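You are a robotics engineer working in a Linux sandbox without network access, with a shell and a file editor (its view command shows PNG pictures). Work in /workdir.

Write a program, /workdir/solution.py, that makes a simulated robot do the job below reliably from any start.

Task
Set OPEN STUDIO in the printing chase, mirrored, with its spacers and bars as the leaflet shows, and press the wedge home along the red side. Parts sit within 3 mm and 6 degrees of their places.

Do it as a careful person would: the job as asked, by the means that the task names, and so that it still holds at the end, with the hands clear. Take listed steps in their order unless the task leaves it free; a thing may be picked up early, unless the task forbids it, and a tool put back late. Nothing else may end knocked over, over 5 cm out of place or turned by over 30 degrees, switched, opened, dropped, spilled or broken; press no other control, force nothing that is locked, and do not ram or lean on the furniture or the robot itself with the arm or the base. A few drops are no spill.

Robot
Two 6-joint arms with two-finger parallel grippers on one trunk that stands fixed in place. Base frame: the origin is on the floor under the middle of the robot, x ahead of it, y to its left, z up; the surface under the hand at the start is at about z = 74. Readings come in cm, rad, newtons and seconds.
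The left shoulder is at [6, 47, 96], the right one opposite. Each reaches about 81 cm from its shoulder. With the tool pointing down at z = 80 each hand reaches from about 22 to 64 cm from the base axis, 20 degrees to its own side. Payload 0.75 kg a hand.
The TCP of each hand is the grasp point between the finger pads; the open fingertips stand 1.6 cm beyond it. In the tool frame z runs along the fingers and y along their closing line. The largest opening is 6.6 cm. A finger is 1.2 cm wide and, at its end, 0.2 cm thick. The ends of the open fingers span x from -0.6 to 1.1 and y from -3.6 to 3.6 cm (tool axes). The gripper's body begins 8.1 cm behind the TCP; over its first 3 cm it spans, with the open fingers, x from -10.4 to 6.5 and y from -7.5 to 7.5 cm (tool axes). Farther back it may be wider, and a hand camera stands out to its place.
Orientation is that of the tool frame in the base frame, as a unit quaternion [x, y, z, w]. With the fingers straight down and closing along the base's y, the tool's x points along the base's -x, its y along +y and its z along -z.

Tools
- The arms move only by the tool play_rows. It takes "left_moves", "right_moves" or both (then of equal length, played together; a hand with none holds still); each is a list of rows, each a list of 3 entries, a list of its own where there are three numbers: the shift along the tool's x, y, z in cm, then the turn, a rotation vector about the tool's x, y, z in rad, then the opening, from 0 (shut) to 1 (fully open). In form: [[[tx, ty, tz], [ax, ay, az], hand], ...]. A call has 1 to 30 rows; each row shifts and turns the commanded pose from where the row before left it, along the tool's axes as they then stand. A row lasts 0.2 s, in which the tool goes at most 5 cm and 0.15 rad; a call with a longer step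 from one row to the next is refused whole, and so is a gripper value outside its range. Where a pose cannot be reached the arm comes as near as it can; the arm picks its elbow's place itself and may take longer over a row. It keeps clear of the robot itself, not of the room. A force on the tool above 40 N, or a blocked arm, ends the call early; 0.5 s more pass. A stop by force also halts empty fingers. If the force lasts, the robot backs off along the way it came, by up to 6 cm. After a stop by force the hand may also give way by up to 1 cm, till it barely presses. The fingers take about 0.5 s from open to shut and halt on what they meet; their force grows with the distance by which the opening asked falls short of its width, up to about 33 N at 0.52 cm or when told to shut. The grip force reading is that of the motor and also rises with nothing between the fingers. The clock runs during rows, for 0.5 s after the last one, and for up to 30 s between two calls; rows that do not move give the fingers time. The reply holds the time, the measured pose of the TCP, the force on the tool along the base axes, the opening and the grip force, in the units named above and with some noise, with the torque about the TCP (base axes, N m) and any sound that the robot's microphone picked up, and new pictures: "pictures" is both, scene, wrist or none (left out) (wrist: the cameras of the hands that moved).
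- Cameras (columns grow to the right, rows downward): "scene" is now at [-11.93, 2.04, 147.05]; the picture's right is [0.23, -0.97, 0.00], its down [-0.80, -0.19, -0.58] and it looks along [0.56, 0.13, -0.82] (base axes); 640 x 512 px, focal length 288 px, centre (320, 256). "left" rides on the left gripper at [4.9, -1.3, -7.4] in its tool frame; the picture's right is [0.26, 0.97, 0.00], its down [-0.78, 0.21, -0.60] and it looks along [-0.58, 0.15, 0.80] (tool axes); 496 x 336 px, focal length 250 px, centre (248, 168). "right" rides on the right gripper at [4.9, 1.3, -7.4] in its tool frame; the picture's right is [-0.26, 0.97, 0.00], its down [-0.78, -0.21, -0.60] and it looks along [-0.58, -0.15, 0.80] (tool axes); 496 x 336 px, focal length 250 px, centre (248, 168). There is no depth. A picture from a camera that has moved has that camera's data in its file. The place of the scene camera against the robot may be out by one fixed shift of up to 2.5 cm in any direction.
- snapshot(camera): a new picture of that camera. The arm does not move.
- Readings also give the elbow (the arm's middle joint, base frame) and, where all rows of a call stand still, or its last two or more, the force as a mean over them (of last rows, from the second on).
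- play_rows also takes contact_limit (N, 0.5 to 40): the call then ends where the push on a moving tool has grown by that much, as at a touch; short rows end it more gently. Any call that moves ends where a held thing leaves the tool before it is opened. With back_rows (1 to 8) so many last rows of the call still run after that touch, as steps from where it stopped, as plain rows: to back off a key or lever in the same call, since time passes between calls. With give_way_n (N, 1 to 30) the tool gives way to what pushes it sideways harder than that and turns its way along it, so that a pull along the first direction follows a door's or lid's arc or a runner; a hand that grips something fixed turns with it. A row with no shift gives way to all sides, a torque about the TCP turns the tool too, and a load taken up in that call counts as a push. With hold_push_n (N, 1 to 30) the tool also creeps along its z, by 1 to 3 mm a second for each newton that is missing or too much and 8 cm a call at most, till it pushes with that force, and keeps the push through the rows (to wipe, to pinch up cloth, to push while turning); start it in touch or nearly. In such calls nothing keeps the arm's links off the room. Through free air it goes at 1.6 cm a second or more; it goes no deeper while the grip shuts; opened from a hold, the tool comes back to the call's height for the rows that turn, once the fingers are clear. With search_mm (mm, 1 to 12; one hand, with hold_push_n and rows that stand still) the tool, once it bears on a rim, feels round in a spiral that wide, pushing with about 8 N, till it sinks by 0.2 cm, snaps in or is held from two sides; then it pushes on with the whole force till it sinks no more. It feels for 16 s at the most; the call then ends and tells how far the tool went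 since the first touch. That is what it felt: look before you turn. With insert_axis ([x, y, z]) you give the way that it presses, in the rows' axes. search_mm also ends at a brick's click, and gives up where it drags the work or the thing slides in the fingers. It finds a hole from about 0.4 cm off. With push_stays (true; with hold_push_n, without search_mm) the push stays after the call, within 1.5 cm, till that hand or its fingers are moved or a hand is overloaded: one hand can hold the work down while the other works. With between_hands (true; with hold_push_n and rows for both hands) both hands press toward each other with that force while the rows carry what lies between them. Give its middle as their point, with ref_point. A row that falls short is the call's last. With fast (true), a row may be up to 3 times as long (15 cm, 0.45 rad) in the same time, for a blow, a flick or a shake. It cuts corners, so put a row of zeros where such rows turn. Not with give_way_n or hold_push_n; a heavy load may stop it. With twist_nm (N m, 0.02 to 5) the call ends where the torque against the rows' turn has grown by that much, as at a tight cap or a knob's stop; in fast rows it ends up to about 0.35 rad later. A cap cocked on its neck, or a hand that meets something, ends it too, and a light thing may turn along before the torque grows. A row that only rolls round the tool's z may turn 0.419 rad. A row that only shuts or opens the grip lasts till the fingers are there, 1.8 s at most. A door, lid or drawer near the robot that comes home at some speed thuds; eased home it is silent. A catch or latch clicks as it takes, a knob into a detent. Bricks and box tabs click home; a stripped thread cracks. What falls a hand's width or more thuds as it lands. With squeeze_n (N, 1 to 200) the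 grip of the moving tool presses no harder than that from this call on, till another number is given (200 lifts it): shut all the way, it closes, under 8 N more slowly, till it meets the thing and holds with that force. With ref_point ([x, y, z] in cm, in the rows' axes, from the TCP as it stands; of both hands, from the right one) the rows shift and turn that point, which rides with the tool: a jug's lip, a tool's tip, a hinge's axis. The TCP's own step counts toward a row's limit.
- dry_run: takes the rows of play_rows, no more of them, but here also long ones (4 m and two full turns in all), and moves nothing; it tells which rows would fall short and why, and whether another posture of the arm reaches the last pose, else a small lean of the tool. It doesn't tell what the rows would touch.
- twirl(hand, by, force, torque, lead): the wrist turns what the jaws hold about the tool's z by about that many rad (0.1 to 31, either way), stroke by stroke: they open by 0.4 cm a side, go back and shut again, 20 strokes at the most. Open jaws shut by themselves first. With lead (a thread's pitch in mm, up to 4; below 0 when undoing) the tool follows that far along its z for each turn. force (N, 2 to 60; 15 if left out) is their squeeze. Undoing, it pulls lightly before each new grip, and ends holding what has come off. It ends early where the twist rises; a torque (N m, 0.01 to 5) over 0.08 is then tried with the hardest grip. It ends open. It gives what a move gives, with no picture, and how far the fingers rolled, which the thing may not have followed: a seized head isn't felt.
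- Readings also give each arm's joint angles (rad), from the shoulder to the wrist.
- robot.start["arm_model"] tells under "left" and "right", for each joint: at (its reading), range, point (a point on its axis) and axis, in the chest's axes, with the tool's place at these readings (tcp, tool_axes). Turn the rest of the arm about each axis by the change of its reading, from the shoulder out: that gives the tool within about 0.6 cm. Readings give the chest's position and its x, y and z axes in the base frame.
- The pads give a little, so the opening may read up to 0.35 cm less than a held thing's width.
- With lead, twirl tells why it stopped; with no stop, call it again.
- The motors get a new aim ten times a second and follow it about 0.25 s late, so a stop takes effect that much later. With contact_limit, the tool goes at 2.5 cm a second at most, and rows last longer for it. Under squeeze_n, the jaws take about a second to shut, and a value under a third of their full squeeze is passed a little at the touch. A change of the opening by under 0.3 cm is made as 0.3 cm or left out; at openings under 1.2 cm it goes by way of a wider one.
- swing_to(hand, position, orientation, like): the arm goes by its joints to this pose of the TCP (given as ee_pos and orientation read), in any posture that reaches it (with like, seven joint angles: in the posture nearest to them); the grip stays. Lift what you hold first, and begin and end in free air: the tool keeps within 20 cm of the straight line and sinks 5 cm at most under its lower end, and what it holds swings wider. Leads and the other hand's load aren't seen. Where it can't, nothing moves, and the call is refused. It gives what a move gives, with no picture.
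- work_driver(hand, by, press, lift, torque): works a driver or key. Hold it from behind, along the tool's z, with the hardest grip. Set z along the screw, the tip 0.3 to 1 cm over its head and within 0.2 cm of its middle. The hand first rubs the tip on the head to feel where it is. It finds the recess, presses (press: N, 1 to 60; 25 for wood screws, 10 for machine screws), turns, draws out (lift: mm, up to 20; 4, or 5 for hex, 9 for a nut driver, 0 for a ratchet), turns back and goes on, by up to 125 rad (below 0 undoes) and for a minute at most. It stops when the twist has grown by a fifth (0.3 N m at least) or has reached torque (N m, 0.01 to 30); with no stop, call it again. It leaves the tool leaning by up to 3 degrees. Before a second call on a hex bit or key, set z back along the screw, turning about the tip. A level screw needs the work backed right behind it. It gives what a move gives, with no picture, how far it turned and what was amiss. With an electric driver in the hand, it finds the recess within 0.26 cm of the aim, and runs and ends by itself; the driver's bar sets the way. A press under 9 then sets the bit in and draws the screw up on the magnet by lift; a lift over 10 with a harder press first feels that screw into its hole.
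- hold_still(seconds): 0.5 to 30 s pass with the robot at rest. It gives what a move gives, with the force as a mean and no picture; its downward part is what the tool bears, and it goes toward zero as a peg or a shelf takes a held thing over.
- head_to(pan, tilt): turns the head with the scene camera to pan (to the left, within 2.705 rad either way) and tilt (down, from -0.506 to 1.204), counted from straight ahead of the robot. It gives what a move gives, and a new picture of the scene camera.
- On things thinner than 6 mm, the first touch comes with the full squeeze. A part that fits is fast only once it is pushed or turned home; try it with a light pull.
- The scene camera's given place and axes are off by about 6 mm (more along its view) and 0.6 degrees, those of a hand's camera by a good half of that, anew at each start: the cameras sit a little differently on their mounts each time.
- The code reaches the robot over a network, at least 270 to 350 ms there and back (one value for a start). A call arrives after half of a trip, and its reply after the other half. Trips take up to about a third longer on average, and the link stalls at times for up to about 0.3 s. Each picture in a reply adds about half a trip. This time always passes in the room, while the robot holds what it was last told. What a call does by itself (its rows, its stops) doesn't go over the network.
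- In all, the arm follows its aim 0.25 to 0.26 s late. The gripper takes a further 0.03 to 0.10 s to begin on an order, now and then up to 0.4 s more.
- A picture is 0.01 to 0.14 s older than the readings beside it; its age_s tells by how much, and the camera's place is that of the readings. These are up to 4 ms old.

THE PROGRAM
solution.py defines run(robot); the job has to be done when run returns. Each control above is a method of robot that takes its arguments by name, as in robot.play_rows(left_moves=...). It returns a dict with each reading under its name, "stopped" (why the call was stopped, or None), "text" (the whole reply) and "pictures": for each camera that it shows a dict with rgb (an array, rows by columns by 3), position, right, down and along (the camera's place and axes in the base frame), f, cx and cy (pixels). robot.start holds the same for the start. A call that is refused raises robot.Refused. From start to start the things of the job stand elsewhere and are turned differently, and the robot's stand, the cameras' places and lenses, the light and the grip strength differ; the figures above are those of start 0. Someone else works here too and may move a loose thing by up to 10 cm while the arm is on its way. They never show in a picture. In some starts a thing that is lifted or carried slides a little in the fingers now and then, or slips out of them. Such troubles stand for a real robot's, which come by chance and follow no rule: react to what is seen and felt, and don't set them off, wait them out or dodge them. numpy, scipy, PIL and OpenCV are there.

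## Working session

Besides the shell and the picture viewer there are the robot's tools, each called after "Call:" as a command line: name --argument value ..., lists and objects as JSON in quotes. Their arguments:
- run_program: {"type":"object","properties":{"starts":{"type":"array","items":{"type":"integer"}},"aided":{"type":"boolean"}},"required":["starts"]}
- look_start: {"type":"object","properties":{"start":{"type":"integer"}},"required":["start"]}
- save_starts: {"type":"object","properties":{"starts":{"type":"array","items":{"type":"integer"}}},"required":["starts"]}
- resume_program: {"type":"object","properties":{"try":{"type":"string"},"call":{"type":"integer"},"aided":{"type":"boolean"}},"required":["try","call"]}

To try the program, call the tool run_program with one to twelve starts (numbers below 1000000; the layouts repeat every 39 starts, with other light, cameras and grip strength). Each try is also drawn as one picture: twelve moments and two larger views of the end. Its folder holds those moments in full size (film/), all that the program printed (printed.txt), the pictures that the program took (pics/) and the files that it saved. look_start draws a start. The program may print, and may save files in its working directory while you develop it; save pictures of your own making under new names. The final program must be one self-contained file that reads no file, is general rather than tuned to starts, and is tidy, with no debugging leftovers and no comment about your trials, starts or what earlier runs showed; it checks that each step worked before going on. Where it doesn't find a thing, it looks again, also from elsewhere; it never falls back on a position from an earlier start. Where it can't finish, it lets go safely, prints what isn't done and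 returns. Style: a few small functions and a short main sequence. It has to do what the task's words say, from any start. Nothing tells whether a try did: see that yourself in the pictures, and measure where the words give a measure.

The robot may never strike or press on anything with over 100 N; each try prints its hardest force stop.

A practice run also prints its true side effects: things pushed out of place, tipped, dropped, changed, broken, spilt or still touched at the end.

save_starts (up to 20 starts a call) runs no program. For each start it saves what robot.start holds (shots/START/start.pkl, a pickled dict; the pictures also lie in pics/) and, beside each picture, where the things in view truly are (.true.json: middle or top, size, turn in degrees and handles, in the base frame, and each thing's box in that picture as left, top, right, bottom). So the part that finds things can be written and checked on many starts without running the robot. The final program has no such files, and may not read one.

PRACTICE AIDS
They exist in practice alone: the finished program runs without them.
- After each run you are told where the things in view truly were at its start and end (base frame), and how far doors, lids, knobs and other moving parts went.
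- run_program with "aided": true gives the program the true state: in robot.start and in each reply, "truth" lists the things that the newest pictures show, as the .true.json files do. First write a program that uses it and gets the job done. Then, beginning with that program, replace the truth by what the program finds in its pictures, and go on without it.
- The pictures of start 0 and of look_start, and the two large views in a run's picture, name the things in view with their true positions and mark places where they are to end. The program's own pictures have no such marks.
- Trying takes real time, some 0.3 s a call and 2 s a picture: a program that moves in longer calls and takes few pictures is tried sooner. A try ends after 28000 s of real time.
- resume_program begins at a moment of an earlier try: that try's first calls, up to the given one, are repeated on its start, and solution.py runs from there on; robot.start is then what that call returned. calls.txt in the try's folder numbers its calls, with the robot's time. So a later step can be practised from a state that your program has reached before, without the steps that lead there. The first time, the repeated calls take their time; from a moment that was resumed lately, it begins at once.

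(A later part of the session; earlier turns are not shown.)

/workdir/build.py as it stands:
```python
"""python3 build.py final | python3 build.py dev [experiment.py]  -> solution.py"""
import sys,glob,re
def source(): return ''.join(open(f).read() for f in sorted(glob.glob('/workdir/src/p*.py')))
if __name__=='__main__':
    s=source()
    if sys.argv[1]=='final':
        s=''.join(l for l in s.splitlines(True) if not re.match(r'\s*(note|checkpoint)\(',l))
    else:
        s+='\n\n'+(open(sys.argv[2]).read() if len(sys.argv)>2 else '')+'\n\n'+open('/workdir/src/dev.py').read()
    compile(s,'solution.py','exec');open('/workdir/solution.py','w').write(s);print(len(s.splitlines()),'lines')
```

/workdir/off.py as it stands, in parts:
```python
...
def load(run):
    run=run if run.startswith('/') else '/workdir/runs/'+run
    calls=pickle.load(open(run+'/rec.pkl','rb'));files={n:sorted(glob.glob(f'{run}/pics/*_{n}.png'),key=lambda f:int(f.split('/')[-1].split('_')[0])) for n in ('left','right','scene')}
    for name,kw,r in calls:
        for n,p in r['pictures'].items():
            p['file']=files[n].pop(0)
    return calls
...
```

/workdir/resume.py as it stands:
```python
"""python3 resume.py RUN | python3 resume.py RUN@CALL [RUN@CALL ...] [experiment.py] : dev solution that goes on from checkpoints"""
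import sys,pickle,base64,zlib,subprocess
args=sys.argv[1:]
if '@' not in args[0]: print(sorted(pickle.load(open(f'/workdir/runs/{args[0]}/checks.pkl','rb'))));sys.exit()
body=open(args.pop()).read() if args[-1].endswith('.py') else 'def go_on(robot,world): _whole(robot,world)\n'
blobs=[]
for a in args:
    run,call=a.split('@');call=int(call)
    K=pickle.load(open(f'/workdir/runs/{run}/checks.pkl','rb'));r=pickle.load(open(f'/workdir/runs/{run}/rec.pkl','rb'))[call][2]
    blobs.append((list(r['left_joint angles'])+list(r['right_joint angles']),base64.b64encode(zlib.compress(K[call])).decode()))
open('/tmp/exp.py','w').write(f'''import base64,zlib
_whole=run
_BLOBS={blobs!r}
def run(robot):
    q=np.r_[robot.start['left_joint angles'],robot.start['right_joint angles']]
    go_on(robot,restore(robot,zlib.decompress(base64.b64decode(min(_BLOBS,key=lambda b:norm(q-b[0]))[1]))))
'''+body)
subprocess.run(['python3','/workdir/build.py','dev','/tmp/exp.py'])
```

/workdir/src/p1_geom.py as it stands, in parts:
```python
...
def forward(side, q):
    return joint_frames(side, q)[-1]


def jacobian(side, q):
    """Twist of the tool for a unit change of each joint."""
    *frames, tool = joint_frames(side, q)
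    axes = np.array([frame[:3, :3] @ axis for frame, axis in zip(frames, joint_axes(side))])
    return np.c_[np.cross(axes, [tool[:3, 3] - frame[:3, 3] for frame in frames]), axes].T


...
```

View /workdir/runs/029_start3/film.png

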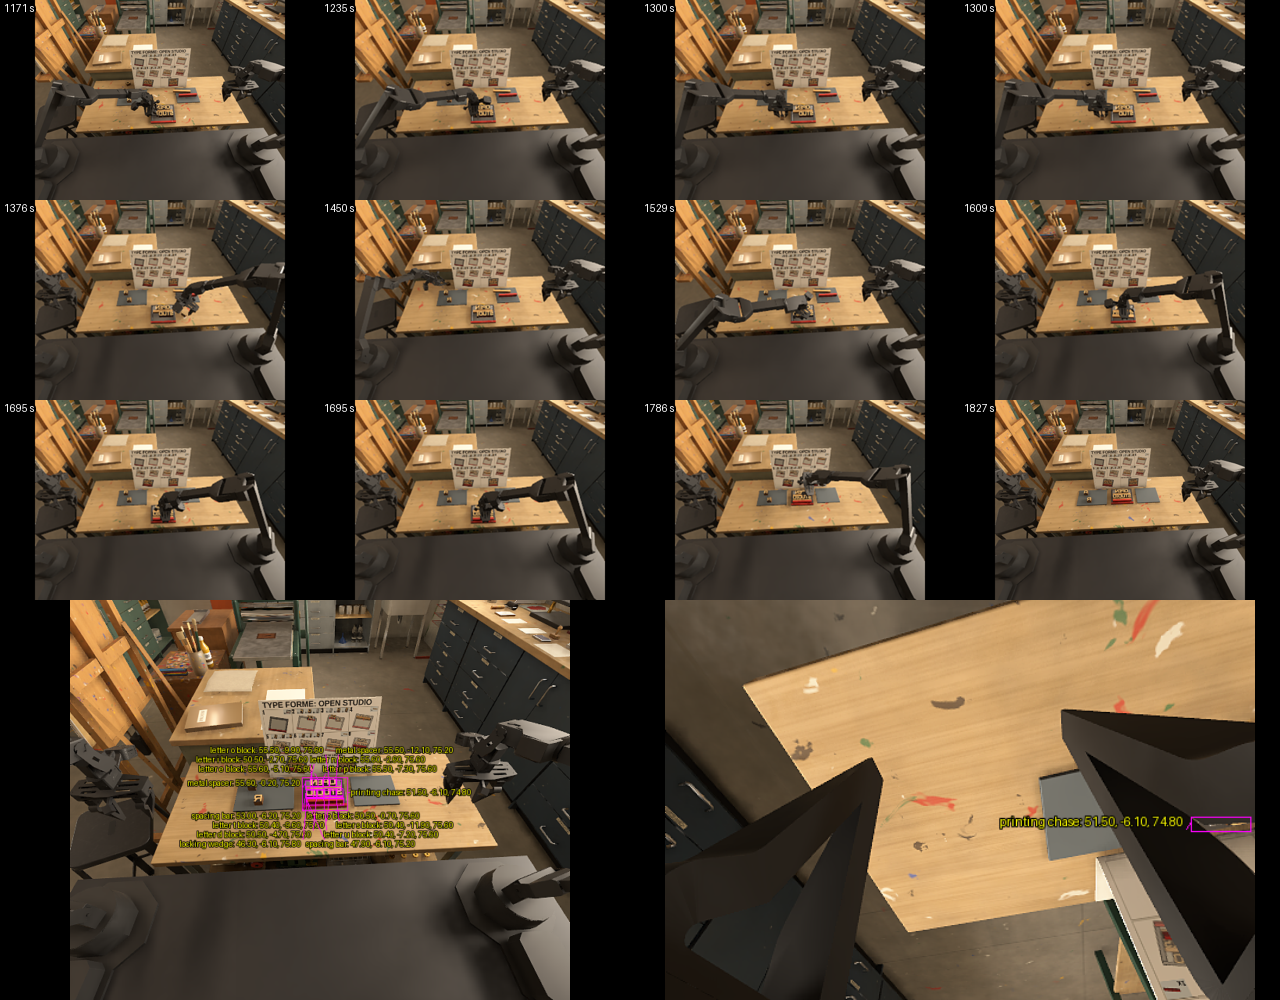

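```bash
cd /workdir && cat off.py | head -50; cat > an44.py <<'EOF'
import pickle,sys,numpy as np
from off import *
np.set_printoptions(precision=2,suppress=True,linewidth=200)
for run,name,a,b in (('027_start0','left',7,21),('028_start1','left',9,21),('029_start3','right',228,245)):
    R=pickle.load(open(f'runs/{run}/rec.pkl','rb'));side=SIDES[name]
    for k in range(a,b):
        r=R[k][2];q=np.delete(r[name+'_joint angles'],2);J=jacobian(side,q)[:3];C=J/STIFFNESS@J.T
        P=forward(side,q)
        print(k,P[:3,3],P[:3,2],r[name+'_wrist_force'],r[name+'_moment'],(C[0]),np.linalg.inv(C)[0],np.linalg.inv(C)[2])
    print()
EOF
python3 an44.py
```

```text
"""offline helpers: exec the source parts, load recorded runs"""
import sys,glob,pickle,json,time,cv2,numpy as np
sys.path.insert(0,'/workdir');import build
exec(compile(build.source()+open('/workdir/src/dev.py').read(),'sol','exec'))
def load(run):
    run=run if run.startswith('/') else '/workdir/runs/'+run
    calls=pickle.load(open(run+'/rec.pkl','rb'));files={n:sorted(glob.glob(f'{run}/pics/*_{n}.png'),key=lambda f:int(f.split('/')[-1].split('_')[0])) for n in ('left','right','scene')}
    for name,kw,r in calls:
        for n,p in r['pictures'].items():
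            p['file']=files[n].pop(0)
    return calls
class Lazy(dict):
    def __missing__(s,k):
        if k=='rgb': return cv2.imread(s['file'])[...,::-1].copy()
        raise KeyError(k)
def reply(c):
    r=dict(c[2]);r['pictures']={n:Lazy(p) for n,p in r['pictures'].items()};return r
class Fake:
    def __init__(s,calls): s.start=reply(calls[0])
def draw(picture,placed,scale=2,colour=(0,255,0),base=None):
    im=base if base is not None else cv2.resize(np.uint8(np.clip(picture.image,0,255))[...,::-1],None,fx=scale,fy=scale,interpolation=cv2.INTER_CUBIC).copy()
    for k,(sh,pose) in enumerate(placed):
        pts,_,_=edge_points(picture,sh,pose,placed[:k]+placed[k+1:],3)
        for p in picture.project(apply(pose,pts)): cv2.circle(im,tuple(int(v) for v in (p+.5)*scale),1,colour,-1)
    return im
def tile(ims,cols,path):
    ims=list(ims)+[ims[0]*0]*(-len(ims)%cols);cv2.imwrite(path,np.vstack([np.hstack(ims[i:i+cols]) for i in range(0,len(ims),cols)]))
def pictures(run):
    calls=load(run);robot=Fake(calls);world=World(robot);hands={h.name:h for h in world.hands};out=[]
    for n,h in hands.items(): h.study(robot.start['pictures'][n])
    for k,c in enumerate(calls):
        if not c[2]['pictures'] or k==0: continue
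        r=reply(c);n=list(r['pictures'])[0];h=hands[n];h.read(r);p=h.study(r['pictures'][n])
        ray=p.pose[:3,:3]@(0,-.22,.975);p.aimed=p.eye+ray*(75-p.eye[2])/ray[2];out.append(p)
    return out
def zoom(p,shape,pose,others=(),size=380,raw=False):
    pts,sp,to=edge_points(p,shape,pose,list(others));px,nm=edge_pixels(p,pose,pts,sp);off,st=edge_offsets(p,px,nm,to,2)
    c=p.project(apply(pose,shape.corners));lo,hi=c.min(0),c.max(0);mid=(lo+hi)/2;s=size/((hi-lo).max()+14)
    A=np.array([[s,0,size/2-s*mid[0]],[0,s,size/2-s*mid[1]]]);im=cv2.warpAffine(np.uint8(np.clip(p.image,0,255))[...,::-1].copy(),A,(size,size),flags=cv2.INTER_CUBIC)
    if not raw:
        for q,o,t in zip(px,off,st): cv2.circle(im,tuple(int(round(v)) for v in A@np.r_[q,1]),1,(255,0,255) if t<.25 else (0,255,0) if abs(o)<.9 else (255,255,0),-1)
    return im
class Run:
    def __init__(s,run):
        s.name=run;s.calls=load(run);s.snaps={n['call']:n for n in pickle.load(open(f'/workdir/runs/{run}/snaps.pkl','rb'))}
    def picture(s,call,before=False):
        n=s.snaps[call];hp=n['hand_before' if before else 'hand_pose'];p=Picture(reply(s.calls[call])['pictures'][n['hand']],hp@n['mount']);p.mask_fingers(hp,n['width']);p.sort_colours(n['wood']);return p
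    def things(s,call,before=False):
        n=s.snaps[call];g=n['grasp_before' if before else 'grasp']
        return [(k,sl,(n['hand_before' if before else 'hand_pose']@g if h and g is not None else P),h,pl) for k,sl,P,h,pl in n['before' if before else 'things']]
7 [27.69  3.75 78.02] [ 0.13  0.01 -0.99] [-1.2, 3.6, 2.0] [-0.04, -0.03, -0.1] [0.33 0.1  0.06] [ 4.9  -4.45 -3.45] [-3.45  6.77  8.21]
8 [27.69  3.91 76.24] [ 0.13  0.02 -0.99] [-1.4, 1.8, 2.1] [0.11, 0.03, 0.02] [0.33 0.09 0.06] [ 4.89 -4.34 -3.61] [-3.61  7.04  8.73]
9 [28.55  3.89 76.35] [ 0.15  0.02 -0.99] [-9.3, 10.7, 2.0] [-0.11, 0.05, 0.3] [0.33 0.1  0.07] [ 5.05 -4.53 -3.72] [-3.72  6.99  8.6 ]
10 [29.31  3.47 76.59] [ 0.17  0.02 -0.99] [-15.6, 9.8, 5.4] [0.21, 0.07, 0.5] [0.34 0.1  0.07] [ 5.17 -4.77 -3.8 ] [-3.8   6.95  8.37]
11 [31.49  2.93 76.78] [ 0.21 -0.   -0.98] [-19.7, 7.2, 2.1] [-0.07, 0.1, 0.08] [0.35 0.12 0.07] [ 5.61 -5.35 -4.11] [-4.11  6.95  8.04]
12 [37.43  4.67 77.62] [ 0.28  0.   -0.96] [-11.1, 5.8, 0.8] [-0.09, 0.22, -0.15] [0.33 0.15 0.09] [ 7.25 -6.47 -4.94] [-4.94  6.5   7.55]
13 [38.41  4.5  77.55] [ 0.29  0.   -0.96] [-17.2, 10.6, 7.6] [0.03, 0.13, 0.11] [0.33 0.15 0.09] [ 7.51 -6.72 -5.06] [-5.06  6.49  7.43]
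14 [39.3   3.98 77.45] [ 0.32  0.   -0.95] [-15.9, 9.5, 8.3] [0.23, 0.22, 0.28] [0.34 0.16 0.1 ] [ 7.79 -7.05 -5.18] [-5.18  6.54  7.29]
15 [41.56  3.69 77.51] [ 0.36 -0.01 -0.93] [-12.8, 4.9, 3.6] [0.05, 0.21, 0.08] [0.34 0.18 0.1 ] [ 8.62 -7.75 -5.54] [-5.54  6.59  7.08]
16 [42.85  3.41 77.57] [ 0.38 -0.01 -0.92] [-18.5, 7.0, 6.6] [0.22, 0.29, 0.2] [0.34 0.19 0.1 ] [ 9.14 -8.2  -5.73] [-5.73  6.62  6.93]
17 [44.44  4.3  77.67] [ 0.39 -0.01 -0.92] [-10.1, 1.1, 1.8] [0.02, 0.24, -0.02] [0.33 0.19 0.11] [ 9.8  -8.43 -5.98] [-5.98  6.49  6.88]
18 [44.37  4.35 77.53] [ 0.39 -0.01 -0.92] [5.1, -7.7, -1.0] [0.09, 0.1, 0.03] [0.33 0.19 0.11] [ 9.77 -8.4  -6.  ] [-6.    6.51  6.94]
19 [43.63  4.36 78.17] [ 0.39 -0.01 -0.92] [5.4, -9.1, -3.9] [-0.06, 0.02, -0.05] [0.33 0.19 0.1 ] [ 9.49 -8.2  -5.78] [-5.78  6.39  6.82]
20 [43.69  4.55 83.44] [ 0.39 -0.01 -0.92] [-0.6, 0.1, -4.6] [-0.08, -0.05, 0.04] [0.33 0.2  0.09] [ 9.53 -8.28 -4.74] [-4.74  5.21  5.42]

9 [27.94 14.21 77.74] [ 0.1   0.01 -1.  ] [-2.2, 3.0, 2.2] [-0.02, -0.09, 0.04] [0.23 0.04 0.07] [ 6.42 -3.51 -4.71] [-4.71  6.88 12.02]
10 [27.92 14.29 76.17] [ 0.1   0.   -0.99] [0.4, -0.9, 2.2] [0.01, 0.04, 0.07] [0.22 0.03 0.07] [ 6.41 -3.36 -4.85] [-4.85  7.06 12.62]
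11 [28.89 14.45 76.16] [ 0.12  0.01 -0.99] [-8.7, 6.9, 2.4] [-0.2, 0.02, 0.2] [0.23 0.03 0.07] [ 6.57 -3.51 -5.  ] [-5.    6.91 12.4 ]
12 [30.   14.05 76.35] [ 0.14  0.02 -0.99] [-15.9, 7.1, 8.1] [0.45, 0.13, 0.62] [0.23 0.04 0.07] [ 6.72 -3.78 -5.1 ] [-5.1   6.79 11.88]
13 [32.05 13.46 76.4 ] [ 0.18 -0.   -0.98] [-18.8, 4.6, 3.2] [-0.02, 0.26, 0.02] [0.24 0.05 0.08] [ 7.05 -4.25 -5.38] [-5.38  6.7  11.24]
14 [35.13 13.72 76.69] [ 0.23 -0.01 -0.97] [-20.2, 4.8, 3.5] [0.02, 0.34, -0.07] [0.24 0.07 0.09] [ 7.76 -4.78 -5.81] [-5.81  6.41 10.56]
15 [39.2  14.8  77.37] [ 0.28 -0.01 -0.96] [-15.8, 4.6, 4.5] [0.13, 0.2, -0.11] [0.23 0.08 0.1 ] [ 8.93 -5.35 -6.36] [-6.36  5.95  9.78]
16 [40.68 14.44 77.34] [ 0.31 -0.01 -0.95] [-14.2, 5.6, 6.3] [0.0, 0.14, -0.03] [0.24 0.09 0.11] [ 9.34 -5.67 -6.49] [-6.49  5.88  9.4 ]
17 [42.   14.12 77.33] [ 0.34 -0.02 -0.94] [-17.1, 6.7, 7.0] [0.04, 0.16, 0.1] [0.24 0.1  0.11] [ 9.72 -5.96 -6.62] [-6.62  5.84  9.09]
18 [43.86 13.92 77.37] [ 0.36 -0.02 -0.93] [-14.6, 3.9, 7.0] [0.17, 0.26, 0.16] [0.24 0.11 0.11] [10.31 -6.33 -6.81] [-6.81  5.74  8.71]
19 [43.81 13.85 77.38] [ 0.36 -0.02 -0.93] [-0.6, 0.6, -1.0] [0.07, -0.07, -0.03] [0.24 0.12 0.11] [10.27 -6.33 -6.78] [-6.78  5.74  8.7 ]
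20 [42.88 13.62 78.01] [ 0.36 -0.02 -0.93] [4.7, -5.1, -2.9] [-0.02, 0.03, -0.06] [0.24 0.11 0.11] [10.01 -6.26 -6.58] [-6.58  5.75  8.64]

228 [27.56 -6.1  77.69] [ 0.12 -0.01 -0.99] [-3.2, -6.2, 1.8] [0.05, -0.05, -0.05] [ 0.31 -0.08  0.06] [ 5.14  4.18 -3.65] [-3.65 -6.8   8.97]
229 [27.46 -6.03 77.65] [ 0.11 -0.01 -0.99] [-1.9, -3.0, -1.0] [0.08, -0.08, -0.05] [ 0.31 -0.08  0.06] [ 5.1   4.16 -3.62] [-3.62 -6.79  8.96]
230 [27.55 -6.08 77.73] [ 0.12 -0.02 -0.99] [-2.7, -3.9, -1.2] [0.1, -0.03, -0.03] [ 0.31 -0.08  0.06] [ 5.12  4.17 -3.62] [-3.62 -6.76  8.92]
231 [27.55 -6.   77.82] [ 0.12 -0.02 -0.99] [0.7, 1.1, 0.0] [-0.08, 0.02, -0.04] [ 0.31 -0.08  0.06] [ 5.11  4.19 -3.62] [-3.62 -6.76  8.89]
232 [27.58 -6.08 76.21] [ 0.12 -0.02 -0.99] [1.2, 0.2, 2.2] [-0.07, 0.07, 0.06] [ 0.31 -0.08  0.07] [ 5.11  4.1  -3.76] [-3.76 -7.    9.37]
233 [28.29 -6.21 76.21] [ 0.13 -0.02 -0.99] [-8.5, -9.3, 2.9] [0.05, 0.05, -0.26] [ 0.3  -0.08  0.07] [ 5.25  4.23 -3.88] [-3.88 -6.95  9.31]
234 [29.2  -5.75 76.5 ] [ 0.16 -0.02 -0.99] [-16.0, -7.8, 5.7] [-0.21, 0.1, -0.54] [ 0.31 -0.09  0.07] [ 5.38  4.49 -3.96] [-3.96 -6.89  9.  ]
235 [31.03 -5.29 76.72] [ 0.19 -0.   -0.98] [-18.2, -6.3, 2.0] [-0.09, 0.29, -0.06] [ 0.32 -0.1   0.07] [ 5.72  4.95 -4.21] [-4.21 -6.87  8.67]
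236 [34.47 -5.88 77.09] [ 0.23  0.   -0.97] [-18.8, -6.9, 2.4] [0.07, 0.24, -0.47] [ 0.31 -0.12  0.08] [ 6.54  5.61 -4.69] [-4.69 -6.63  8.28]
237 [38.63 -6.94 77.66] [ 0.28  0.   -0.96] [-12.0, -5.1, 2.5] [0.01, 0.26, 0.03] [ 0.31 -0.14  0.09] [ 7.75  6.35 -5.25] [-5.25 -6.3   7.83]
238 [38.66 -5.92 77.56] [ 0.29  0.01 -0.96] [-15.5, -6.3, 7.3] [-0.05, 0.17, -0.38] [ 0.32 -0.14  0.09] [ 7.71  6.54 -5.22] [-5.22 -6.41  7.69]
239 [39.83 -5.75 77.42] [ 0.32  0.01 -0.95] [-18.3, -8.7, 7.0] [-0.02, 0.21, -0.14] [ 0.32 -0.15  0.1 ] [ 8.08  6.85 -5.4 ] [-5.4  -6.43  7.58]
240 [42.34 -6.04 77.43] [ 0.35  0.   -0.94] [-15.3, -7.0, 2.5] [0.11, 0.13, -0.01] [ 0.32 -0.17  0.1 ] [ 8.95  7.4  -5.76] [-5.76 -6.33  7.35]
241 [43.86 -5.92 77.43] [ 0.37  0.01 -0.93] [-17.9, -7.8, 4.8] [0.07, 0.22, -0.17] [ 0.32 -0.18  0.11] [ 9.55  7.83 -5.99] [-5.99 -6.34  7.2 ]
242 [43.84 -5.86 77.42] [ 0.37  0.01 -0.93] [0.5, -0.7, -0.6] [-0.03, -0.07, -0.05] [ 0.32 -0.18  0.11] [ 9.54  7.84 -5.99] [-5.99 -6.35  7.21]
243 [42.91 -5.53 78.04] [ 0.37  0.01 -0.93] [6.3, 7.3, -3.8] [0.07, 0.0, 0.07] [ 0.32 -0.17  0.1 ] [ 9.22  7.72 -5.76] [-5.76 -6.31  7.1 ]
244 [42.85 -5.41 83.38] [ 0.38  0.02 -0.93] [0.7, 1.0, -3.8] [0.01, 0.06, -0.09] [ 0.32 -0.19  0.09] [ 9.26  7.89 -4.75] [-4.75 -5.24  5.66]
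```

```bash
cd /workdir && python3 build.py dev
```

```text
2264 lines
```

Call:
run_program --starts '[4,5,7,8,9,10,11,12,13,14,15,16]' --aided true

```text
start 4: the program ran to its end; ended at 1408 s after 625 calls; force stops 0; side effects: none; picture: runs/030_start4/film.png
truly, at the start (base frame, cm): printing chase middle [52.2, 4.1, 74.8], turned -88.0 degrees; metal spacer middle [46.2, -11.7, 75.6], turned 0.0 degrees; letter o block middle [55.9, 27.0, 76.0], turned -90.0 degrees; letter p block middle [39.2, 18.0, 75.2], turned -73.0 degrees; letter e block middle [65.9, 30.3, 75.2], turned 17.0 degrees; letter n block middle [34.2, 36.9, 75.2], turned -30.0 degrees; metal spacer middle [43.9, -20.6, 75.4], turned -149.0 degrees; spacing bar middle [58.4, -15.7, 75.6], turned -90.0 degrees; letter s block middle [48.5, 31.7, 76.0], turned -90.0 degrees; letter t block middle [55.9, 16.9, 76.0], turned -90.0 degrees; letter u block middle [45.3, 22.3, 76.0], turned 37.0 degrees; letter d block middle [55.1, 36.7, 76.0], turned 159.0 degrees; letter i block middle [50.5, 17.3, 76.0], turned 174.0 degrees; letter o block middle [43.6, 28.6, 75.6], turned -90.0 degrees; spacing bar middle [54.3, -15.7, 75.6], turned -90.0 degrees; locking wedge middle [50.0, -19.7, 75.5], turned 88.0 degrees
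truly, at the end (base frame, cm): printing chase middle [51.7, 3.7, 74.8], turned -89.0 degrees; metal spacer middle [55.9, -2.1, 75.2], turned 91.0 degrees; letter o block middle [50.6, 9.1, 75.6], turned 91.0 degrees; letter p block middle [55.8, 2.7, 75.6], turned -89.0 degrees; letter e block middle [55.8, 4.9, 75.6], turned -89.0 degrees; letter n block middle [55.7, 7.4, 75.6], turned 91.0 degrees; metal spacer middle [55.7, 9.8, 75.2], turned -89.0 degrees; spacing bar middle [48.2, 3.6, 75.2], turned -89.0 degrees; letter s block middle [50.8, -2.1, 75.6], turned 91.0 degrees; letter t block middle [50.8, 0.2, 75.6], turned -89.0 degrees; letter u block middle [50.7, 2.6, 75.6], turned -89.0 degrees; letter d block middle [50.7, 5.1, 75.6], turned -89.0 degrees; letter i block middle [50.6, 7.1, 75.6], turned -89.0 degrees; letter o block middle [55.9, 0.1, 75.6], turned 91.0 degrees; spacing bar middle [53.3, 3.8, 75.2], turned -89.0 degrees; locking wedge middle [46.6, 3.6, 75.8], turned 91.0 degrees
calls 626 pics 109 real 1430s cpu 83s clock 1408

start 5: the program ran to its end; ended at 1338 s after 583 calls; force stops 0; side effects: none; picture: runs/030_start5/film.png
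truly, at the start (base frame, cm): printing chase middle [52.2, 4.0, 74.8], turned -90.0 degrees; metal spacer middle [45.7, -9.4, 75.6], turned 95.0 degrees; letter o block middle [67.1, 32.9, 75.2], turned 34.0 degrees; letter p block middle [40.4, 18.5, 75.2], turned 119.0 degrees; letter e block middle [55.9, 20.5, 76.0], turned -90.0 degrees; letter n block middle [40.3, 40.3, 75.2], turned 89.0 degrees; metal spacer middle [45.3, -23.6, 75.6], turned 18.0 degrees; spacing bar middle [65.4, -22.7, 75.3], turned -26.0 degrees; letter s block middle [33.9, 19.0, 75.2], turned -61.0 degrees; letter t block middle [55.9, 16.8, 76.0], turned -90.0 degrees; letter u block middle [48.5, 24.2, 76.0], turned -90.0 degrees; letter d block middle [55.1, 38.2, 75.7], turned 58.0 degrees; letter i block middle [55.9, 26.3, 76.0], turned -54.0 degrees; letter o block middle [48.5, 20.5, 76.0], turned -90.0 degrees; spacing bar middle [54.3, -15.7, 75.6], turned -90.0 degrees; locking wedge middle [50.3, -15.7, 76.1], turned -90.0 degrees
truly, at the end (base frame, cm): printing chase middle [51.4, 3.4, 74.8], turned -90.0 degrees; metal spacer middle [55.4, 9.4, 75.2], turned 91.0 degrees; letter o block middle [50.3, 8.8, 75.6], turned -89.0 degrees; letter p block middle [55.5, 2.4, 75.6], turned -89.0 degrees; letter e block middle [55.5, 4.6, 75.6], turned -89.0 degrees; letter n block middle [55.4, 7.1, 75.6], turned -89.0 degrees; metal spacer middle [55.5, -2.5, 75.2], turned -89.0 degrees; spacing bar middle [47.8, 3.4, 75.2], turned 91.0 degrees; letter s block middle [50.4, -2.4, 75.6], turned 91.0 degrees; letter t block middle [50.4, -0.1, 75.6], turned -89.0 degrees; letter u block middle [50.4, 2.3, 75.6], turned -89.0 degrees; letter d block middle [50.4, 4.8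, 75.6], turned -89.0 degrees; letter i block middle [50.3, 6.8, 75.6], turned 91.0 degrees; letter o block middle [55.5, -0.2, 75.6], turned 91.0 degrees; spacing bar middle [52.9, 3.4, 75.2], turned -89.0 degrees; locking wedge middle [46.3, 3.4, 75.8], turned -89.0 degrees
 225 !trouble the spacer cannot be set with this grip
 330 !resync [-0.    0.02 -0.01 -0.    0.    0.01]
calls 584 pics 104 real 1353s cpu 75s clock 1338

start 7: the program ran to its end; ended at 1471 s after 664 calls; force stops 0; side effects: none; picture: runs/030_start7/film.png
truly, at the start (base frame, cm): printing chase middle [52.3, 10.0, 74.8], turned -88.0 degrees; metal spacer middle [46.2, -6.7, 75.6], turned 0.0 degrees; letter o block middle [65.8, 35.5, 75.2], turned 5.0 degrees; letter p block middle [38.1, 14.5, 75.2], turned -47.0 degrees; letter e block middle [55.9, 25.5, 76.0], turned -90.0 degrees; letter n block middle [44.4, 45.9, 75.2], turned 53.0 degrees; metal spacer middle [46.6, -17.9, 75.6], turned -97.0 degrees; spacing bar middle [58.4, -10.7, 75.6], turned -90.0 degrees; letter s block middle [48.5, 36.7, 76.0], turned -90.0 degrees; letter t block middle [55.9, 21.9, 76.0], turned -90.0 degrees; letter u block middle [42.7, 28.3, 75.6], turned -120.0 degrees; letter d block middle [35.3, 39.1, 75.2], turned 120.0 degrees; letter i block middle [52.5, 29.5, 76.0], turned 179.0 degrees; letter o block middle [48.5, 25.5, 76.0], turned -90.0 degrees; spacing bar middle [60.2, -20.3, 74.8], turned 1.0 degrees; locking wedge middle [50.3, -10.7, 76.1], turned -90.0 degrees
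truly, at the end (base frame, cm): printing chase middle [50.7, 9.3, 74.8], turned -88.0 degrees; metal spacer middle [55.0, 3.5, 75.2], turned 92.0 degrees; letter o block middle [49.5, 14.6, 75.6], turned -88.0 degrees; letter p block middle [54.8, 8.3, 75.6], turned -88.0 degrees; letter e block middle [54.7, 10.6, 75.6], turned -88.0 degrees; letter n block middle [54.7, 13.1, 75.6], turned -88.0 degrees; metal spacer middle [54.6, 15.4, 75.3], turned -179.0 degrees; spacing bar middle [52.2, 9.3, 75.2], turned -88.0 degrees; letter s block middle [49.9, 3.5, 75.6], turned 92.0 degrees; letter t block middle [49.8, 5.7, 75.6], turned -88.0 degrees; letter u block middle [49.7, 8.1, 75.6], turned -88.0 degrees; letter d block middle [49.6, 10.7, 75.6], turned -88.0 degrees; letter i block middle [49.6, 12.6, 75.6], turned 92.0 degrees; letter o block middle [54.9, 5.8, 75.6], turned 92.0 degrees; spacing bar middle [47.1, 9.2, 75.2], turned 92.0 degrees; locking wedge middle [45.6, 9.1, 75.8], turned -88.0 degrees
 306 !earlier spacer#16 0 [-0.04  0.01  0.7   0.35  0.02 -0.02]
calls 665 pics 114 real 1497s cpu 86s clock 1471

start 8: the program ran to its end; ended at 1645 s after 719 calls; force stops 0; side effects: none; picture: runs/030_start8/film.png
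truly, at the start (base frame, cm): printing chase middle [42.1, -6.0, 74.8], turned -93.0 degrees; metal spacer middle [35.4, -19.3, 75.6], turned 74.0 degrees; letter o block middle [45.9, 17.0, 76.0], turned -90.0 degrees; letter p block middle [31.4, 6.6, 75.2], turned 149.0 degrees; letter e block middle [45.5, 9.1, 76.0], turned 163.0 degrees; letter n block middle [33.6, 27.7, 75.6], turned -128.0 degrees; metal spacer middle [29.7, -22.8, 74.8], turned -135.0 degrees; spacing bar middle [48.4, -25.7, 75.6], turned -90.0 degrees; letter s block middle [38.5, 21.7, 76.0], turned -90.0 degrees; letter t block middle [56.6, 20.1, 75.2], turned 117.0 degrees; letter u block middle [38.5, 10.9, 76.0], turned -63.0 degrees; letter d block middle [41.5, 33.9, 75.2], turned 104.0 degrees; letter i block middle [45.9, 13.6, 76.0], turned -90.0 degrees; letter o block middle [22.0, 14.2, 75.2], turned 160.0 degrees; spacing bar middle [44.3, -25.7, 75.6], turned -90.0 degrees; locking wedge middle [40.3, -25.7, 76.1], turned -90.0 degrees
truly, at the end (base frame, cm): printing chase middle [42.8, -6.3, 74.8], turned -94.0 degrees; metal spacer middle [46.4, -12.6, 75.2], turned -94.0 degrees; letter o block middle [42.1, -0.9, 75.6], turned -94.0 degrees; letter p block middle [46.7, -7.8, 75.6], turned -94.0 degrees; letter e block middle [46.9, -5.5, 75.6], turned -94.0 degrees; letter n block middle [47.1, -3.1, 75.6], turned -94.0 degrees; metal spacer middle [47.2, -0.7, 75.2], turned 86.0 degrees; spacing bar middle [39.2, -6.1, 75.2], turned 86.0 degrees; letter s block middle [41.3, -12.0, 75.6], turned 86.0 degrees; letter t block middle [41.5, -9.8, 75.6], turned -94.0 degrees; letter u block middle [41.7, -7.4, 75.6], turned -94.0 degrees; letter d block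 middle [41.8, -4.8, 75.6], turned -94.0 degrees; letter i block middle [42.0, -2.9, 75.6], turned -94.0 degrees; letter o block middle [46.6, -10.3, 75.6], turned -94.0 degrees; spacing bar middle [44.3, -6.5, 75.2], turned 86.0 degrees; locking wedge middle [37.6, -6.0, 75.8], turned 86.0 degrees
 628 !trouble the bar is not where it was
calls 720 pics 133 real 1579s cpu 94s clock 1644

start 9: the program ran to its end; ended at 1889 s after 820 calls; force stops 0; side effects: none; picture: runs/030_start9/film.png
truly, at the start (base frame, cm): printing chase middle [57.2, 4.0, 74.8], turned -90.0 degrees; metal spacer middle [51.2, -11.7, 75.6], turned 0.0 degrees; letter o block middle [60.9, 27.0, 76.0], turned -90.0 degrees; letter p block middle [45.5, 14.7, 75.2], turned 101.0 degrees; letter e block middle [71.9, 31.3, 75.2], turned -29.0 degrees; letter n block middle [63.2, 38.8, 75.6], turned 5.0 degrees; metal spacer middle [47.6, -18.1, 74.9], turned 17.0 degrees; spacing bar middle [63.4, -15.7, 75.6], turned -90.0 degrees; letter s block middle [43.6, 26.2, 75.2], turned 15.0 degrees; letter t block middle [58.8, 17.5, 76.0], turned 75.0 degrees; letter u block middle [47.1, 20.7, 75.2], turned -176.0 degrees; letter d block middle [58.3, 40.2, 75.2], turned -179.0 degrees; letter i block middle [58.2, 22.4, 76.0], turned -153.0 degrees; letter o block middle [53.5, 20.5, 76.0], turned -90.0 degrees; spacing bar middle [59.3, -15.7, 75.6], turned -90.0 degrees; locking wedge middle [44.6, -18.5, 74.7], turned 87.0 degrees
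truly, at the end (base frame, cm): printing chase middle [56.9, 3.0, 74.8], turned -90.0 degrees; metal spacer middle [61.0, -3.0, 75.2], turned 90.0 degrees; letter o block middle [55.8, 8.4, 75.6], turned 90.0 degrees; letter p block middle [61.0, 1.9, 75.6], turned -90.0 degrees; letter e block middle [61.0, 4.2, 75.6], turned -90.0 degrees; letter n block middle [61.0, 6.6, 75.6], turned -90.0 degrees; metal spacer middle [60.9, 9.0, 75.2], turned 90.0 degrees; spacing bar middle [53.3, 3.0, 75.2], turned -90.0 degrees; letter s block middle [55.9, -2.8, 75.6], turned 90.0 degrees; letter t block middle [55.9, -0.5, 75.6], turned -90.0 degrees; letter u block middle [55.9, 1.9, 75.6], turned -90.0 degrees; letter d block middle [55.9, 4.4, 75.6], turned -90.0 degrees; letter i block middle [55.9, 6.4, 75.6], turned -90.0 degrees; letter o block middle [61.0, -0.7, 75.6], turned -90.0 degrees; spacing bar middle [58.4, 3.0, 75.2], turned -90.0 degrees; locking wedge middle [51.8, 3.0, 75.8], turned -90.0 degrees
 274 !trouble the spacer cannot be set with this grip
 493 !earlier I#8 2 [-0.1  -0.05  0.05  0.   -0.   -0.  ]
 603 !trouble the right hand has met something
 689 !trouble no room for the fingers beside the wedge
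 702 !trouble the wedge lies otherwise than it seemed
 743 !earlier wedge#20 0 [-0.48 -0.09  0.66  0.02  0.09 -0.01]
calls 821 pics 145 real 1945s cpu 122s clock 1889

start 10: the program ran to its end; ended at 1529 s after 664 calls; force stops 0; side effects: none; picture: runs/030_start10/film.png
truly, at the start (base frame, cm): printing chase middle [52.2, 13.8, 74.8], turned -89.0 degrees; metal spacer middle [45.9, 1.4, 75.6], turned -19.0 degrees; letter o block middle [65.5, 38.6, 75.2], turned -111.0 degrees; letter p block middle [38.4, 23.5, 75.2], turned -75.0 degrees; letter e block middle [55.9, 30.5, 76.0], turned -90.0 degrees; letter n block middle [39.9, 54.5, 75.2], turned 52.0 degrees; metal spacer middle [45.0, -13.3, 75.6], turned -56.0 degrees; spacing bar middle [58.4, -5.7, 75.6], turned -90.0 degrees; letter s block middle [34.8, 33.9, 75.2], turned 174.0 degrees; letter t block middle [55.9, 26.8, 76.0], turned -90.0 degrees; letter u block middle [48.5, 34.2, 76.0], turned -90.0 degrees; letter d block middle [33.5, 45.2, 75.2], turned -14.0 degrees; letter i block middle [57.8, 35.9, 76.0], turned 80.0 degrees; letter o block middle [48.5, 30.5, 76.0], turned -90.0 degrees; spacing bar middle [54.3, -5.7, 75.6], turned -90.0 degrees; locking wedge middle [50.3, -5.7, 76.1], turned -90.0 degrees
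truly, at the end (base frame, cm): printing chase middle [50.6, 13.0, 74.8], turned -89.0 degrees; metal spacer middle [54.8, 7.1, 75.2], turned -89.0 degrees; letter o block middle [49.5, 18.3, 75.6], turned 91.0 degrees; letter p block middle [54.7, 11.9, 75.6], turned -89.0 degrees; letter e block middle [54.7, 14.2, 75.6], turned -89.0 degrees; letter n block middle [54.6, 16.7, 75.6], turned -89.0 degrees; metal spacer middle [54.6, 19.0, 75.2], turned 91.0 degrees; spacing bar middle [47.0, 12.9, 75.2], turned 91.0 degrees; letter s block middle [49.7, 7.2, 75.6], turned 91.0 degrees; letter t block middle [49.6, 9.4, 75.6], turned -89.0 degrees; letter u block middle [49.6, 11.8, 75.6], turned -89.0 degrees; letter d block middle [49.6, 14.4, 75.6], turned -89.0 degrees; letter i block middle [49.5, 16.3, 75.6], turned -89.0 degrees; letter o block middle [54.8, 9.4, 75.6], turned 91.0 degrees; spacing bar middle [52.1, 12.9, 75.2], turned -89.0 degrees; locking wedge middle [45.5, 12.8, 75.8], turned -89.0 degrees
 216 !trouble the fingers missed the N
 569 !earlier bar#18 0 [ 0.53 -1.01  0.6  -0.   -0.09  0.01]
calls 665 pics 119 real 1553s cpu 89s clock 1529

start 11: the program ran to its end; ended at 1684 s after 751 calls; force stops 0; side effects: none; picture: runs/030_start11/film.png
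truly, at the start (base frame, cm): printing chase middle [57.2, 4.0, 74.8], turned -90.0 degrees; metal spacer middle [50.1, -7.5, 75.6], turned -83.0 degrees; letter o block middle [60.9, 27.0, 76.0], turned -90.0 degrees; letter p block middle [42.7, 17.0, 75.2], turned 11.0 degrees; letter e block middle [60.9, 20.5, 76.0], turned -90.0 degrees; letter n block middle [63.5, 44.4, 75.2], turned -44.0 degrees; metal spacer middle [48.1, -15.0, 75.3], turned 46.0 degrees; spacing bar middle [63.4, -15.7, 75.6], turned -90.0 degrees; letter s block middle [44.5, 26.2, 75.2], turned -105.0 degrees; letter t block middle [71.1, 30.9, 75.2], turned -51.0 degrees; letter u block middle [47.8, 20.0, 75.5], turned -74.0 degrees; letter d block middle [45.2, 41.4, 75.2], turned -93.0 degrees; letter i block middle [60.9, 23.6, 76.0], turned -90.0 degrees; letter o block middle [53.5, 20.5, 76.0], turned -90.0 degrees; spacing bar middle [59.3, -15.7, 75.6], turned -90.0 degrees; locking wedge middle [55.3, -15.7, 76.1], turned -90.0 degrees
truly, at the end (base frame, cm): printing chase middle [55.7, 3.4, 74.8], turned -90.0 degrees; metal spacer middle [59.7, 9.4, 75.2], turned 90.0 degrees; letter o block middle [54.6, 8.8, 75.6], turned 90.0 degrees; letter p block middle [59.7, 2.3, 75.6], turned -90.0 degrees; letter e block middle [59.7, 4.6, 75.6], turned -90.0 degrees; letter n block middle [59.7, 7.1, 75.6], turned -90.0 degrees; metal spacer middle [59.8, -2.6, 75.2], turned -90.0 degrees; spacing bar middle [52.1, 3.4, 75.2], turned -90.0 degrees; letter s block middle [54.7, -2.4, 75.6], turned 90.0 degrees; letter t block middle [54.7, -0.1, 75.6], turned -90.0 degrees; letter u block middle [54.6, 2.3, 75.6], turned -90.0 degrees; letter d block middle [54.6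, 4.8, 75.6], turned -90.0 degrees; letter i block middle [54.6, 6.8, 75.6], turned 90.0 degrees; letter o block middle [59.8, -0.3, 75.6], turned -90.0 degrees; spacing bar middle [57.2, 3.4, 75.2], turned -90.0 degrees; locking wedge middle [50.5, 3.4, 75.8], turned -90.0 degrees
  63 !trouble the left hand has met something
 333 !trouble the S is not where it was
 492 !earlier I#10 2 [ 0.34 -0.07  0.3  -0.01  0.51 -0.01]
 508 !trouble no room for the fingers beside the I
 615 !cut short stopped in row 1 (right hand): the held thing left the tool; the commanded pose is now the mea
 615 !trouble the right arm was stopped: stopped in row 1 (right hand): the held thing left the tool; the comm
 615 !dropped bar#18 (64.49,-16.21,79.85 y87.4 t13.3)
 617 !resync [ 0.   -0.02 -0.01 -0.   -0.   -0.01]
 621 !trouble the bar lies otherwise than it seemed
 644 !trouble the right hand has met something
calls 752 pics 133 real 1709s cpu 124s clock 1684

start 12: the program ran to its end; ended at 1268 s after 571 calls; force stops 0; side effects: none; picture: runs/030_start12/film.png
truly, at the start (base frame, cm): printing chase middle [52.0, 3.4, 74.8], turned -89.0 degrees; metal spacer middle [45.2, -9.3, 75.6], turned -107.0 degrees; letter o block middle [64.9, 28.7, 75.2], turned 123.0 degrees; letter p block middle [38.3, 18.3, 75.2], turned -88.0 degrees; letter e block middle [55.9, 20.5, 76.0], turned -90.0 degrees; letter n block middle [36.7, 39.7, 75.2], turned 112.0 degrees; metal spacer middle [49.4, -26.4, 74.9], turned 98.0 degrees; spacing bar middle [58.4, -15.7, 75.6], turned -90.0 degrees; letter s block middle [38.4, 32.2, 75.2], turned -112.0 degrees; letter t block middle [55.9, 16.8, 76.0], turned -90.0 degrees; letter u block middle [50.9, 19.7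, 76.0], turned 166.0 degrees; letter d block middle [55.5, 42.6, 75.2], turned 124.0 degrees; letter i block middle [66.7, 33.1, 75.2], turned -84.0 degrees; letter o block middle [42.4, 24.8, 75.2], turned -177.0 degrees; spacing bar middle [54.3, -15.7, 75.6], turned -90.0 degrees; locking wedge middle [50.3, -15.7, 76.1], turned -90.0 degrees
truly, at the end (base frame, cm): printing chase middle [50.5, 2.4, 74.8], turned -89.0 degrees; metal spacer middle [54.6, -3.6, 75.2], turned -89.0 degrees; letter o block middle [49.4, 7.8, 75.6], turned 91.0 degrees; letter p block middle [54.6, 1.3, 75.6], turned -89.0 degrees; letter e block middle [54.5, 3.6, 75.6], turned -89.0 degrees; letter n block middle [54.5, 6.1, 75.6], turned 91.0 degrees; metal spacer middle [54.5, 8.4, 75.2], turned 91.0 degrees; spacing bar middle [46.9, 2.4, 75.2], turned -89.0 degrees; letter s block middle [49.5, -3.4, 75.6], turned 91.0 degrees; letter t block middle [49.5, -1.1, 75.6], turned -89.0 degrees; letter u block middle [49.5, 1.3, 75.6], turned -89.0 degrees; letter d block middle [49.4, 3.8, 75.6], turned -89.0 degrees; letter i block middle [49.4, 5.8, 75.6], turned 91.0 degrees; letter o block middle [54.6, -1.3, 75.6], turned -89.0 degrees; spacing bar middle [52.0, 2.4, 75.2], turned -89.0 degrees; locking wedge middle [45.4, 2.3, 75.8], turned -89.0 degrees
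  73 !cut short None [('left hand out of reach, approached as far as the arm can', "row 4 (row 4: the arm woul
calls 572 pics 108 real 1320s cpu 79s clock 1268

start 13: the program ran to its end; ended at 1352 s after 593 calls; force stops 0; side effects: none; picture: runs/030_start13/film.png
truly, at the start (base frame, cm): printing chase middle [52.2, 4.0, 74.8], turned -90.0 degrees; metal spacer middle [46.2, -11.7, 75.6], turned 0.0 degrees; letter o block middle [55.9, 27.0, 76.0], turned -90.0 degrees; letter p block middle [50.8, 15.4, 76.0], turned 77.0 degrees; letter e block middle [55.8, 21.7, 76.0], turned 127.0 degrees; letter n block middle [55.6, 43.1, 75.2], turned -122.0 degrees; metal spacer middle [46.2, -19.7, 75.6], turned 0.0 degrees; spacing bar middle [58.4, -15.7, 75.6], turned -90.0 degrees; letter s block middle [33.7, 27.9, 75.2], turned -31.0 degrees; letter t block middle [55.9, 16.8, 76.0], turned -90.0 degrees; letter u block middle [42.8, 23.2, 75.5], turned -99.0 degrees; letter d block middle [49.3, 43.0, 75.2], turned 88.0 degrees; letter i block middle [64.4, 30.2, 75.2], turned 138.0 degrees; letter o block middle [48.5, 20.5, 76.0], turned -90.0 degrees; spacing bar middle [54.3, -15.7, 75.6], turned -90.0 degrees; locking wedge middle [50.3, -15.7, 76.1], turned -90.0 degrees
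truly, at the end (base frame, cm): printing chase middle [50.7, 3.1, 74.8], turned -90.0 degrees; metal spacer middle [54.8, 9.0, 75.2], turned 90.0 degrees; letter o block middle [49.7, 8.5, 75.6], turned 90.0 degrees; letter p block middle [54.8, 2.0, 75.6], turned -90.0 degrees; letter e block middle [54.8, 4.3, 75.6], turned -90.0 degrees; letter n block middle [54.8, 6.7, 75.6], turned 90.0 degrees; metal spacer middle [54.8, -2.9, 75.2], turned 90.0 degrees; spacing bar middle [47.2, 3.1, 75.2], turned -90.0 degrees; letter s block middle [49.7, -2.7, 75.6], turned 90.0 degrees; letter t block middle [49.7, -0.4, 75.6], turned -90.0 degrees; letter u block middle [49.7, 2.0, 75.6], turned -90.0 degrees; letter d block middle [49.7, 4.5, 75.6], turned -90.0 degrees; letter i block middle [49.7, 6.5, 75.6], turned -90.0 degrees; letter o block middle [54.8, -0.6, 75.6], turned 90.0 degrees; spacing bar middle [52.3, 3.0, 75.2], turned -90.0 degrees; locking wedge middle [45.6, 3.1, 75.8], turned -90.0 degrees
 401 !earlier I#3 2 [ 0.45 -0.1   0.37 -0.01  0.43 -0.01]
calls 594 pics 106 real 1374s cpu 87s clock 1352

start 14: the program ran to its end; ended at 2101 s after 898 calls; force stops 0; side effects: none; picture: runs/030_start14/film.png
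truly, at the start (base frame, cm): printing chase middle [52.2, -6.0, 74.8], turned -90.0 degrees; metal spacer middle [46.2, -17.3, 75.6], turned -112.0 degrees; letter o block middle [55.9, 17.0, 76.0], turned -90.0 degrees; letter p block middle [40.3, 7.5, 75.2], turned 82.0 degrees; letter e block middle [65.5, 20.5, 75.2], turned -94.0 degrees; letter n block middle [39.2, 29.0, 75.2], turned 56.0 degrees; metal spacer middle [43.1, -26.8, 75.3], turned 38.0 degrees; spacing bar middle [58.4, -25.7, 75.6], turned -90.0 degrees; letter s block middle [48.5, 21.7, 76.0], turned -90.0 degrees; letter t block middle [55.9, 6.9, 76.0], turned -90.0 degrees; letter u block middle [43.0, 13.5, 75.6], turned -123.0 degrees; letter d block middle [56.4, 33.8, 75.2], turned 16.0 degrees; letter i block middle [60.6, 21.0, 75.2], turned -173.0 degrees; letter o block middle [50.7, 11.6, 76.0], turned -2.0 degrees; spacing bar middle [54.3, -25.7, 75.6], turned -90.0 degrees; locking wedge middle [50.3, -25.7, 76.1], turned -90.0 degrees
truly, at the end (base frame, cm): printing chase middle [53.2, -5.7, 74.8], turned -92.0 degrees; metal spacer middle [57.1, 0.1, 75.2], turned -92.0 degrees; letter o block middle [55.9, 17.0, 76.0], turned -90.0 degrees; letter p block middle [56.4, -6.9, 75.6], turned -94.0 degrees; letter e block middle [56.6, -4.7, 75.6], turned -94.0 degrees; letter n block middle [57.0, -2.2, 75.6], turned -93.0 degrees; metal spacer middle [55.9, -11.7, 75.2], turned -94.0 degrees; spacing bar middle [58.4, -25.7, 75.6], turned -90.0 degrees; letter s block middle [50.8, -11.0, 75.6], turned -98.0 degrees; letter t block middle [51.1, -8.1, 75.6], turned -96.0 degrees; letter u block middle [51.1, -5.7, 75.6], turned -96.0 degrees; letter d block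 middle [51.6, -3.2, 75.6], turned -96.0 degrees; letter i block middle [37.5, 7.2, 74.6], turned -90.0 degrees; letter o block middle [56.1, -9.5, 75.6], turned -95.0 degrees; spacing bar middle [53.9, -5.7, 75.2], turned 84.0 degrees; locking wedge middle [47.9, -27.8, 75.5], turned -99.0 degrees
 157 !trouble the right hand has met something
 486 !trouble the left hand has met something
 557 !earlier I#3 2 [-0.1  -0.05  0.05 -0.    0.   -0.  ]
 616 !trouble the fingers missed the I
 744 !trouble no room for the fingers beside the I
Not done: could not set the I, part 12 of 15 (no room for the fingers beside the I).
calls 899 pics 149 real 2108s cpu 274s clock 2101

start 15: the program ran to its end; ended at 1400 s after 620 calls; force stops 0; side effects: none; picture: runs/030_start15/film.png
truly, at the start (base frame, cm): printing chase middle [52.2, -1.0, 74.8], turned -90.0 degrees; metal spacer middle [46.2, -16.7, 75.6], turned 0.0 degrees; letter o block middle [55.9, 22.0, 76.0], turned -90.0 degrees; letter p block middle [36.1, 3.7, 75.2], turned -87.0 degrees; letter e block middle [64.7, 26.6, 75.2], turned -54.0 degrees; letter n block middle [46.2, 34.3, 75.5], turned 61.0 degrees; metal spacer middle [41.2, -29.7, 74.8], turned 107.0 degrees; spacing bar middle [58.4, -20.7, 75.6], turned -90.0 degrees; letter s block middle [36.9, 18.7, 75.2], turned 4.0 degrees; letter t block middle [51.9, 11.9, 76.0], turned -107.0 degrees; letter u block middle [42.1, 23.6, 75.2], turned -172.0 degrees; letter d block middle [58.6, 31.3, 76.0], turned 48.0 degrees; letter i block middle [55.7, 17.1, 76.0], turned 26.0 degrees; letter o block middle [42.3, 17.0, 75.2], turned -115.0 degrees; spacing bar middle [54.3, -20.7, 75.6], turned -90.0 degrees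; locking wedge middle [50.3, -20.7, 76.1], turned -90.0 degrees
truly, at the end (base frame, cm): printing chase middle [50.5, -1.7, 74.8], turned -90.0 degrees; metal spacer middle [54.5, 4.2, 75.2], turned 90.0 degrees; letter o block middle [54.5, -5.4, 75.6], turned -90.0 degrees; letter p block middle [54.5, -2.9, 75.6], turned -90.0 degrees; letter e block middle [54.5, -0.6, 75.6], turned -90.0 degrees; letter n block middle [54.5, 1.9, 75.6], turned -90.0 degrees; metal spacer middle [54.5, -7.7, 75.2], turned -90.0 degrees; spacing bar middle [46.9, -1.6, 75.2], turned -90.0 degrees; letter s block middle [49.4, -7.4, 75.6], turned -90.0 degrees; letter t block middle [49.4, -5.2, 75.6], turned -90.0 degrees; letter u block middle [49.4, -2.8, 75.6], turned -90.0 degrees; letter d block middle [49.4, -0.2, 75.6], turned -90.0 degrees; letter i block middle [49.4, 1.7, 75.6], turned -90.0 degrees; letter o block middle [49.4, 3.7, 75.6], turned 90.0 degrees; spacing bar middle [52.0, -1.8, 75.2], turned -90.0 degrees; locking wedge middle [45.3, -1.7, 75.8], turned 90.0 degrees
 280 !trouble the spacer cannot be set with this grip
 358 !trouble the S is not where it was
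calls 621 pics 110 real 1448s cpu 87s clock 1400

start 16: the program ran to its end; ended at 1556 s after 672 calls; force stops 0; side effects: none; picture: runs/030_start16/film.png
truly, at the start (base frame, cm): printing chase middle [57.3, 7.7, 74.8], turned -91.0 degrees; metal spacer middle [47.3, -5.7, 74.9], turned 166.0 degrees; letter o block middle [60.9, 32.0, 76.0], turned -90.0 degrees; letter p block middle [43.2, 18.6, 75.2], turned 180.0 degrees; letter e block middle [60.9, 25.5, 76.0], turned -90.0 degrees; letter n block middle [50.0, 37.6, 76.0], turned 177.0 degrees; metal spacer middle [56.6, -14.4, 75.6], turned 150.0 degrees; spacing bar middle [63.4, -10.7, 75.6], turned -90.0 degrees; letter s block middle [41.5, 31.5, 75.2], turned 3.0 degrees; letter t block middle [58.1, 21.6, 76.0], turned 92.0 degrees; letter u block middle [47.7, 25.7, 75.5], turned 36.0 degrees; letter d block middle [42.6, 44.9, 75.2], turned 136.0 degrees; letter i block middle [70.6, 34.8, 75.2], turned 12.0 degrees; letter o block middle [53.5, 25.5, 76.0], turned -90.0 degrees; spacing bar middle [63.2, -21.7, 74.8], turned 174.0 degrees; locking wedge middle [44.5, -19.7, 74.7], turned -113.0 degrees
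truly, at the end (base frame, cm): printing chase middle [55.6, 6.7, 74.8], turned -91.0 degrees; metal spacer middle [59.7, 12.6, 75.2], turned -91.0 degrees; letter o block middle [54.6, 12.1, 75.6], turned 89.0 degrees; letter p block middle [59.6, 5.5, 75.6], turned -91.0 degrees; letter e block middle [59.6, 7.8, 75.6], turned -91.0 degrees; letter n block middle [59.7, 10.3, 75.6], turned 89.0 degrees; metal spacer middle [59.5, 0.6, 75.2], turned -91.0 degrees; spacing bar middle [52.0, 6.8, 75.2], turned -91.0 degrees; letter s block middle [54.4, 0.9, 75.6], turned 89.0 degrees; letter t block middle [54.5, 3.2, 75.6], turned -91.0 degrees; letter u block middle [54.5, 5.6, 75.6], turned -91.0 degrees; letter d block middle [54.5, 8.1, 75.6], turned -91.0 degrees; letter i block middle [54.6, 10.1, 75.6], turned -91.0 degrees; letter o block middle [59.6, 2.9, 75.6], turned -91.0 degrees; spacing bar middle [57.1, 6.6, 75.2], turned -91.0 degrees; locking wedge middle [50.4, 6.7, 75.8], turned -91.0 degrees
 584 !trouble the wedge lies otherwise than it seemed
calls 673 pics 118 real 1596s cpu 83s clock 1556
```

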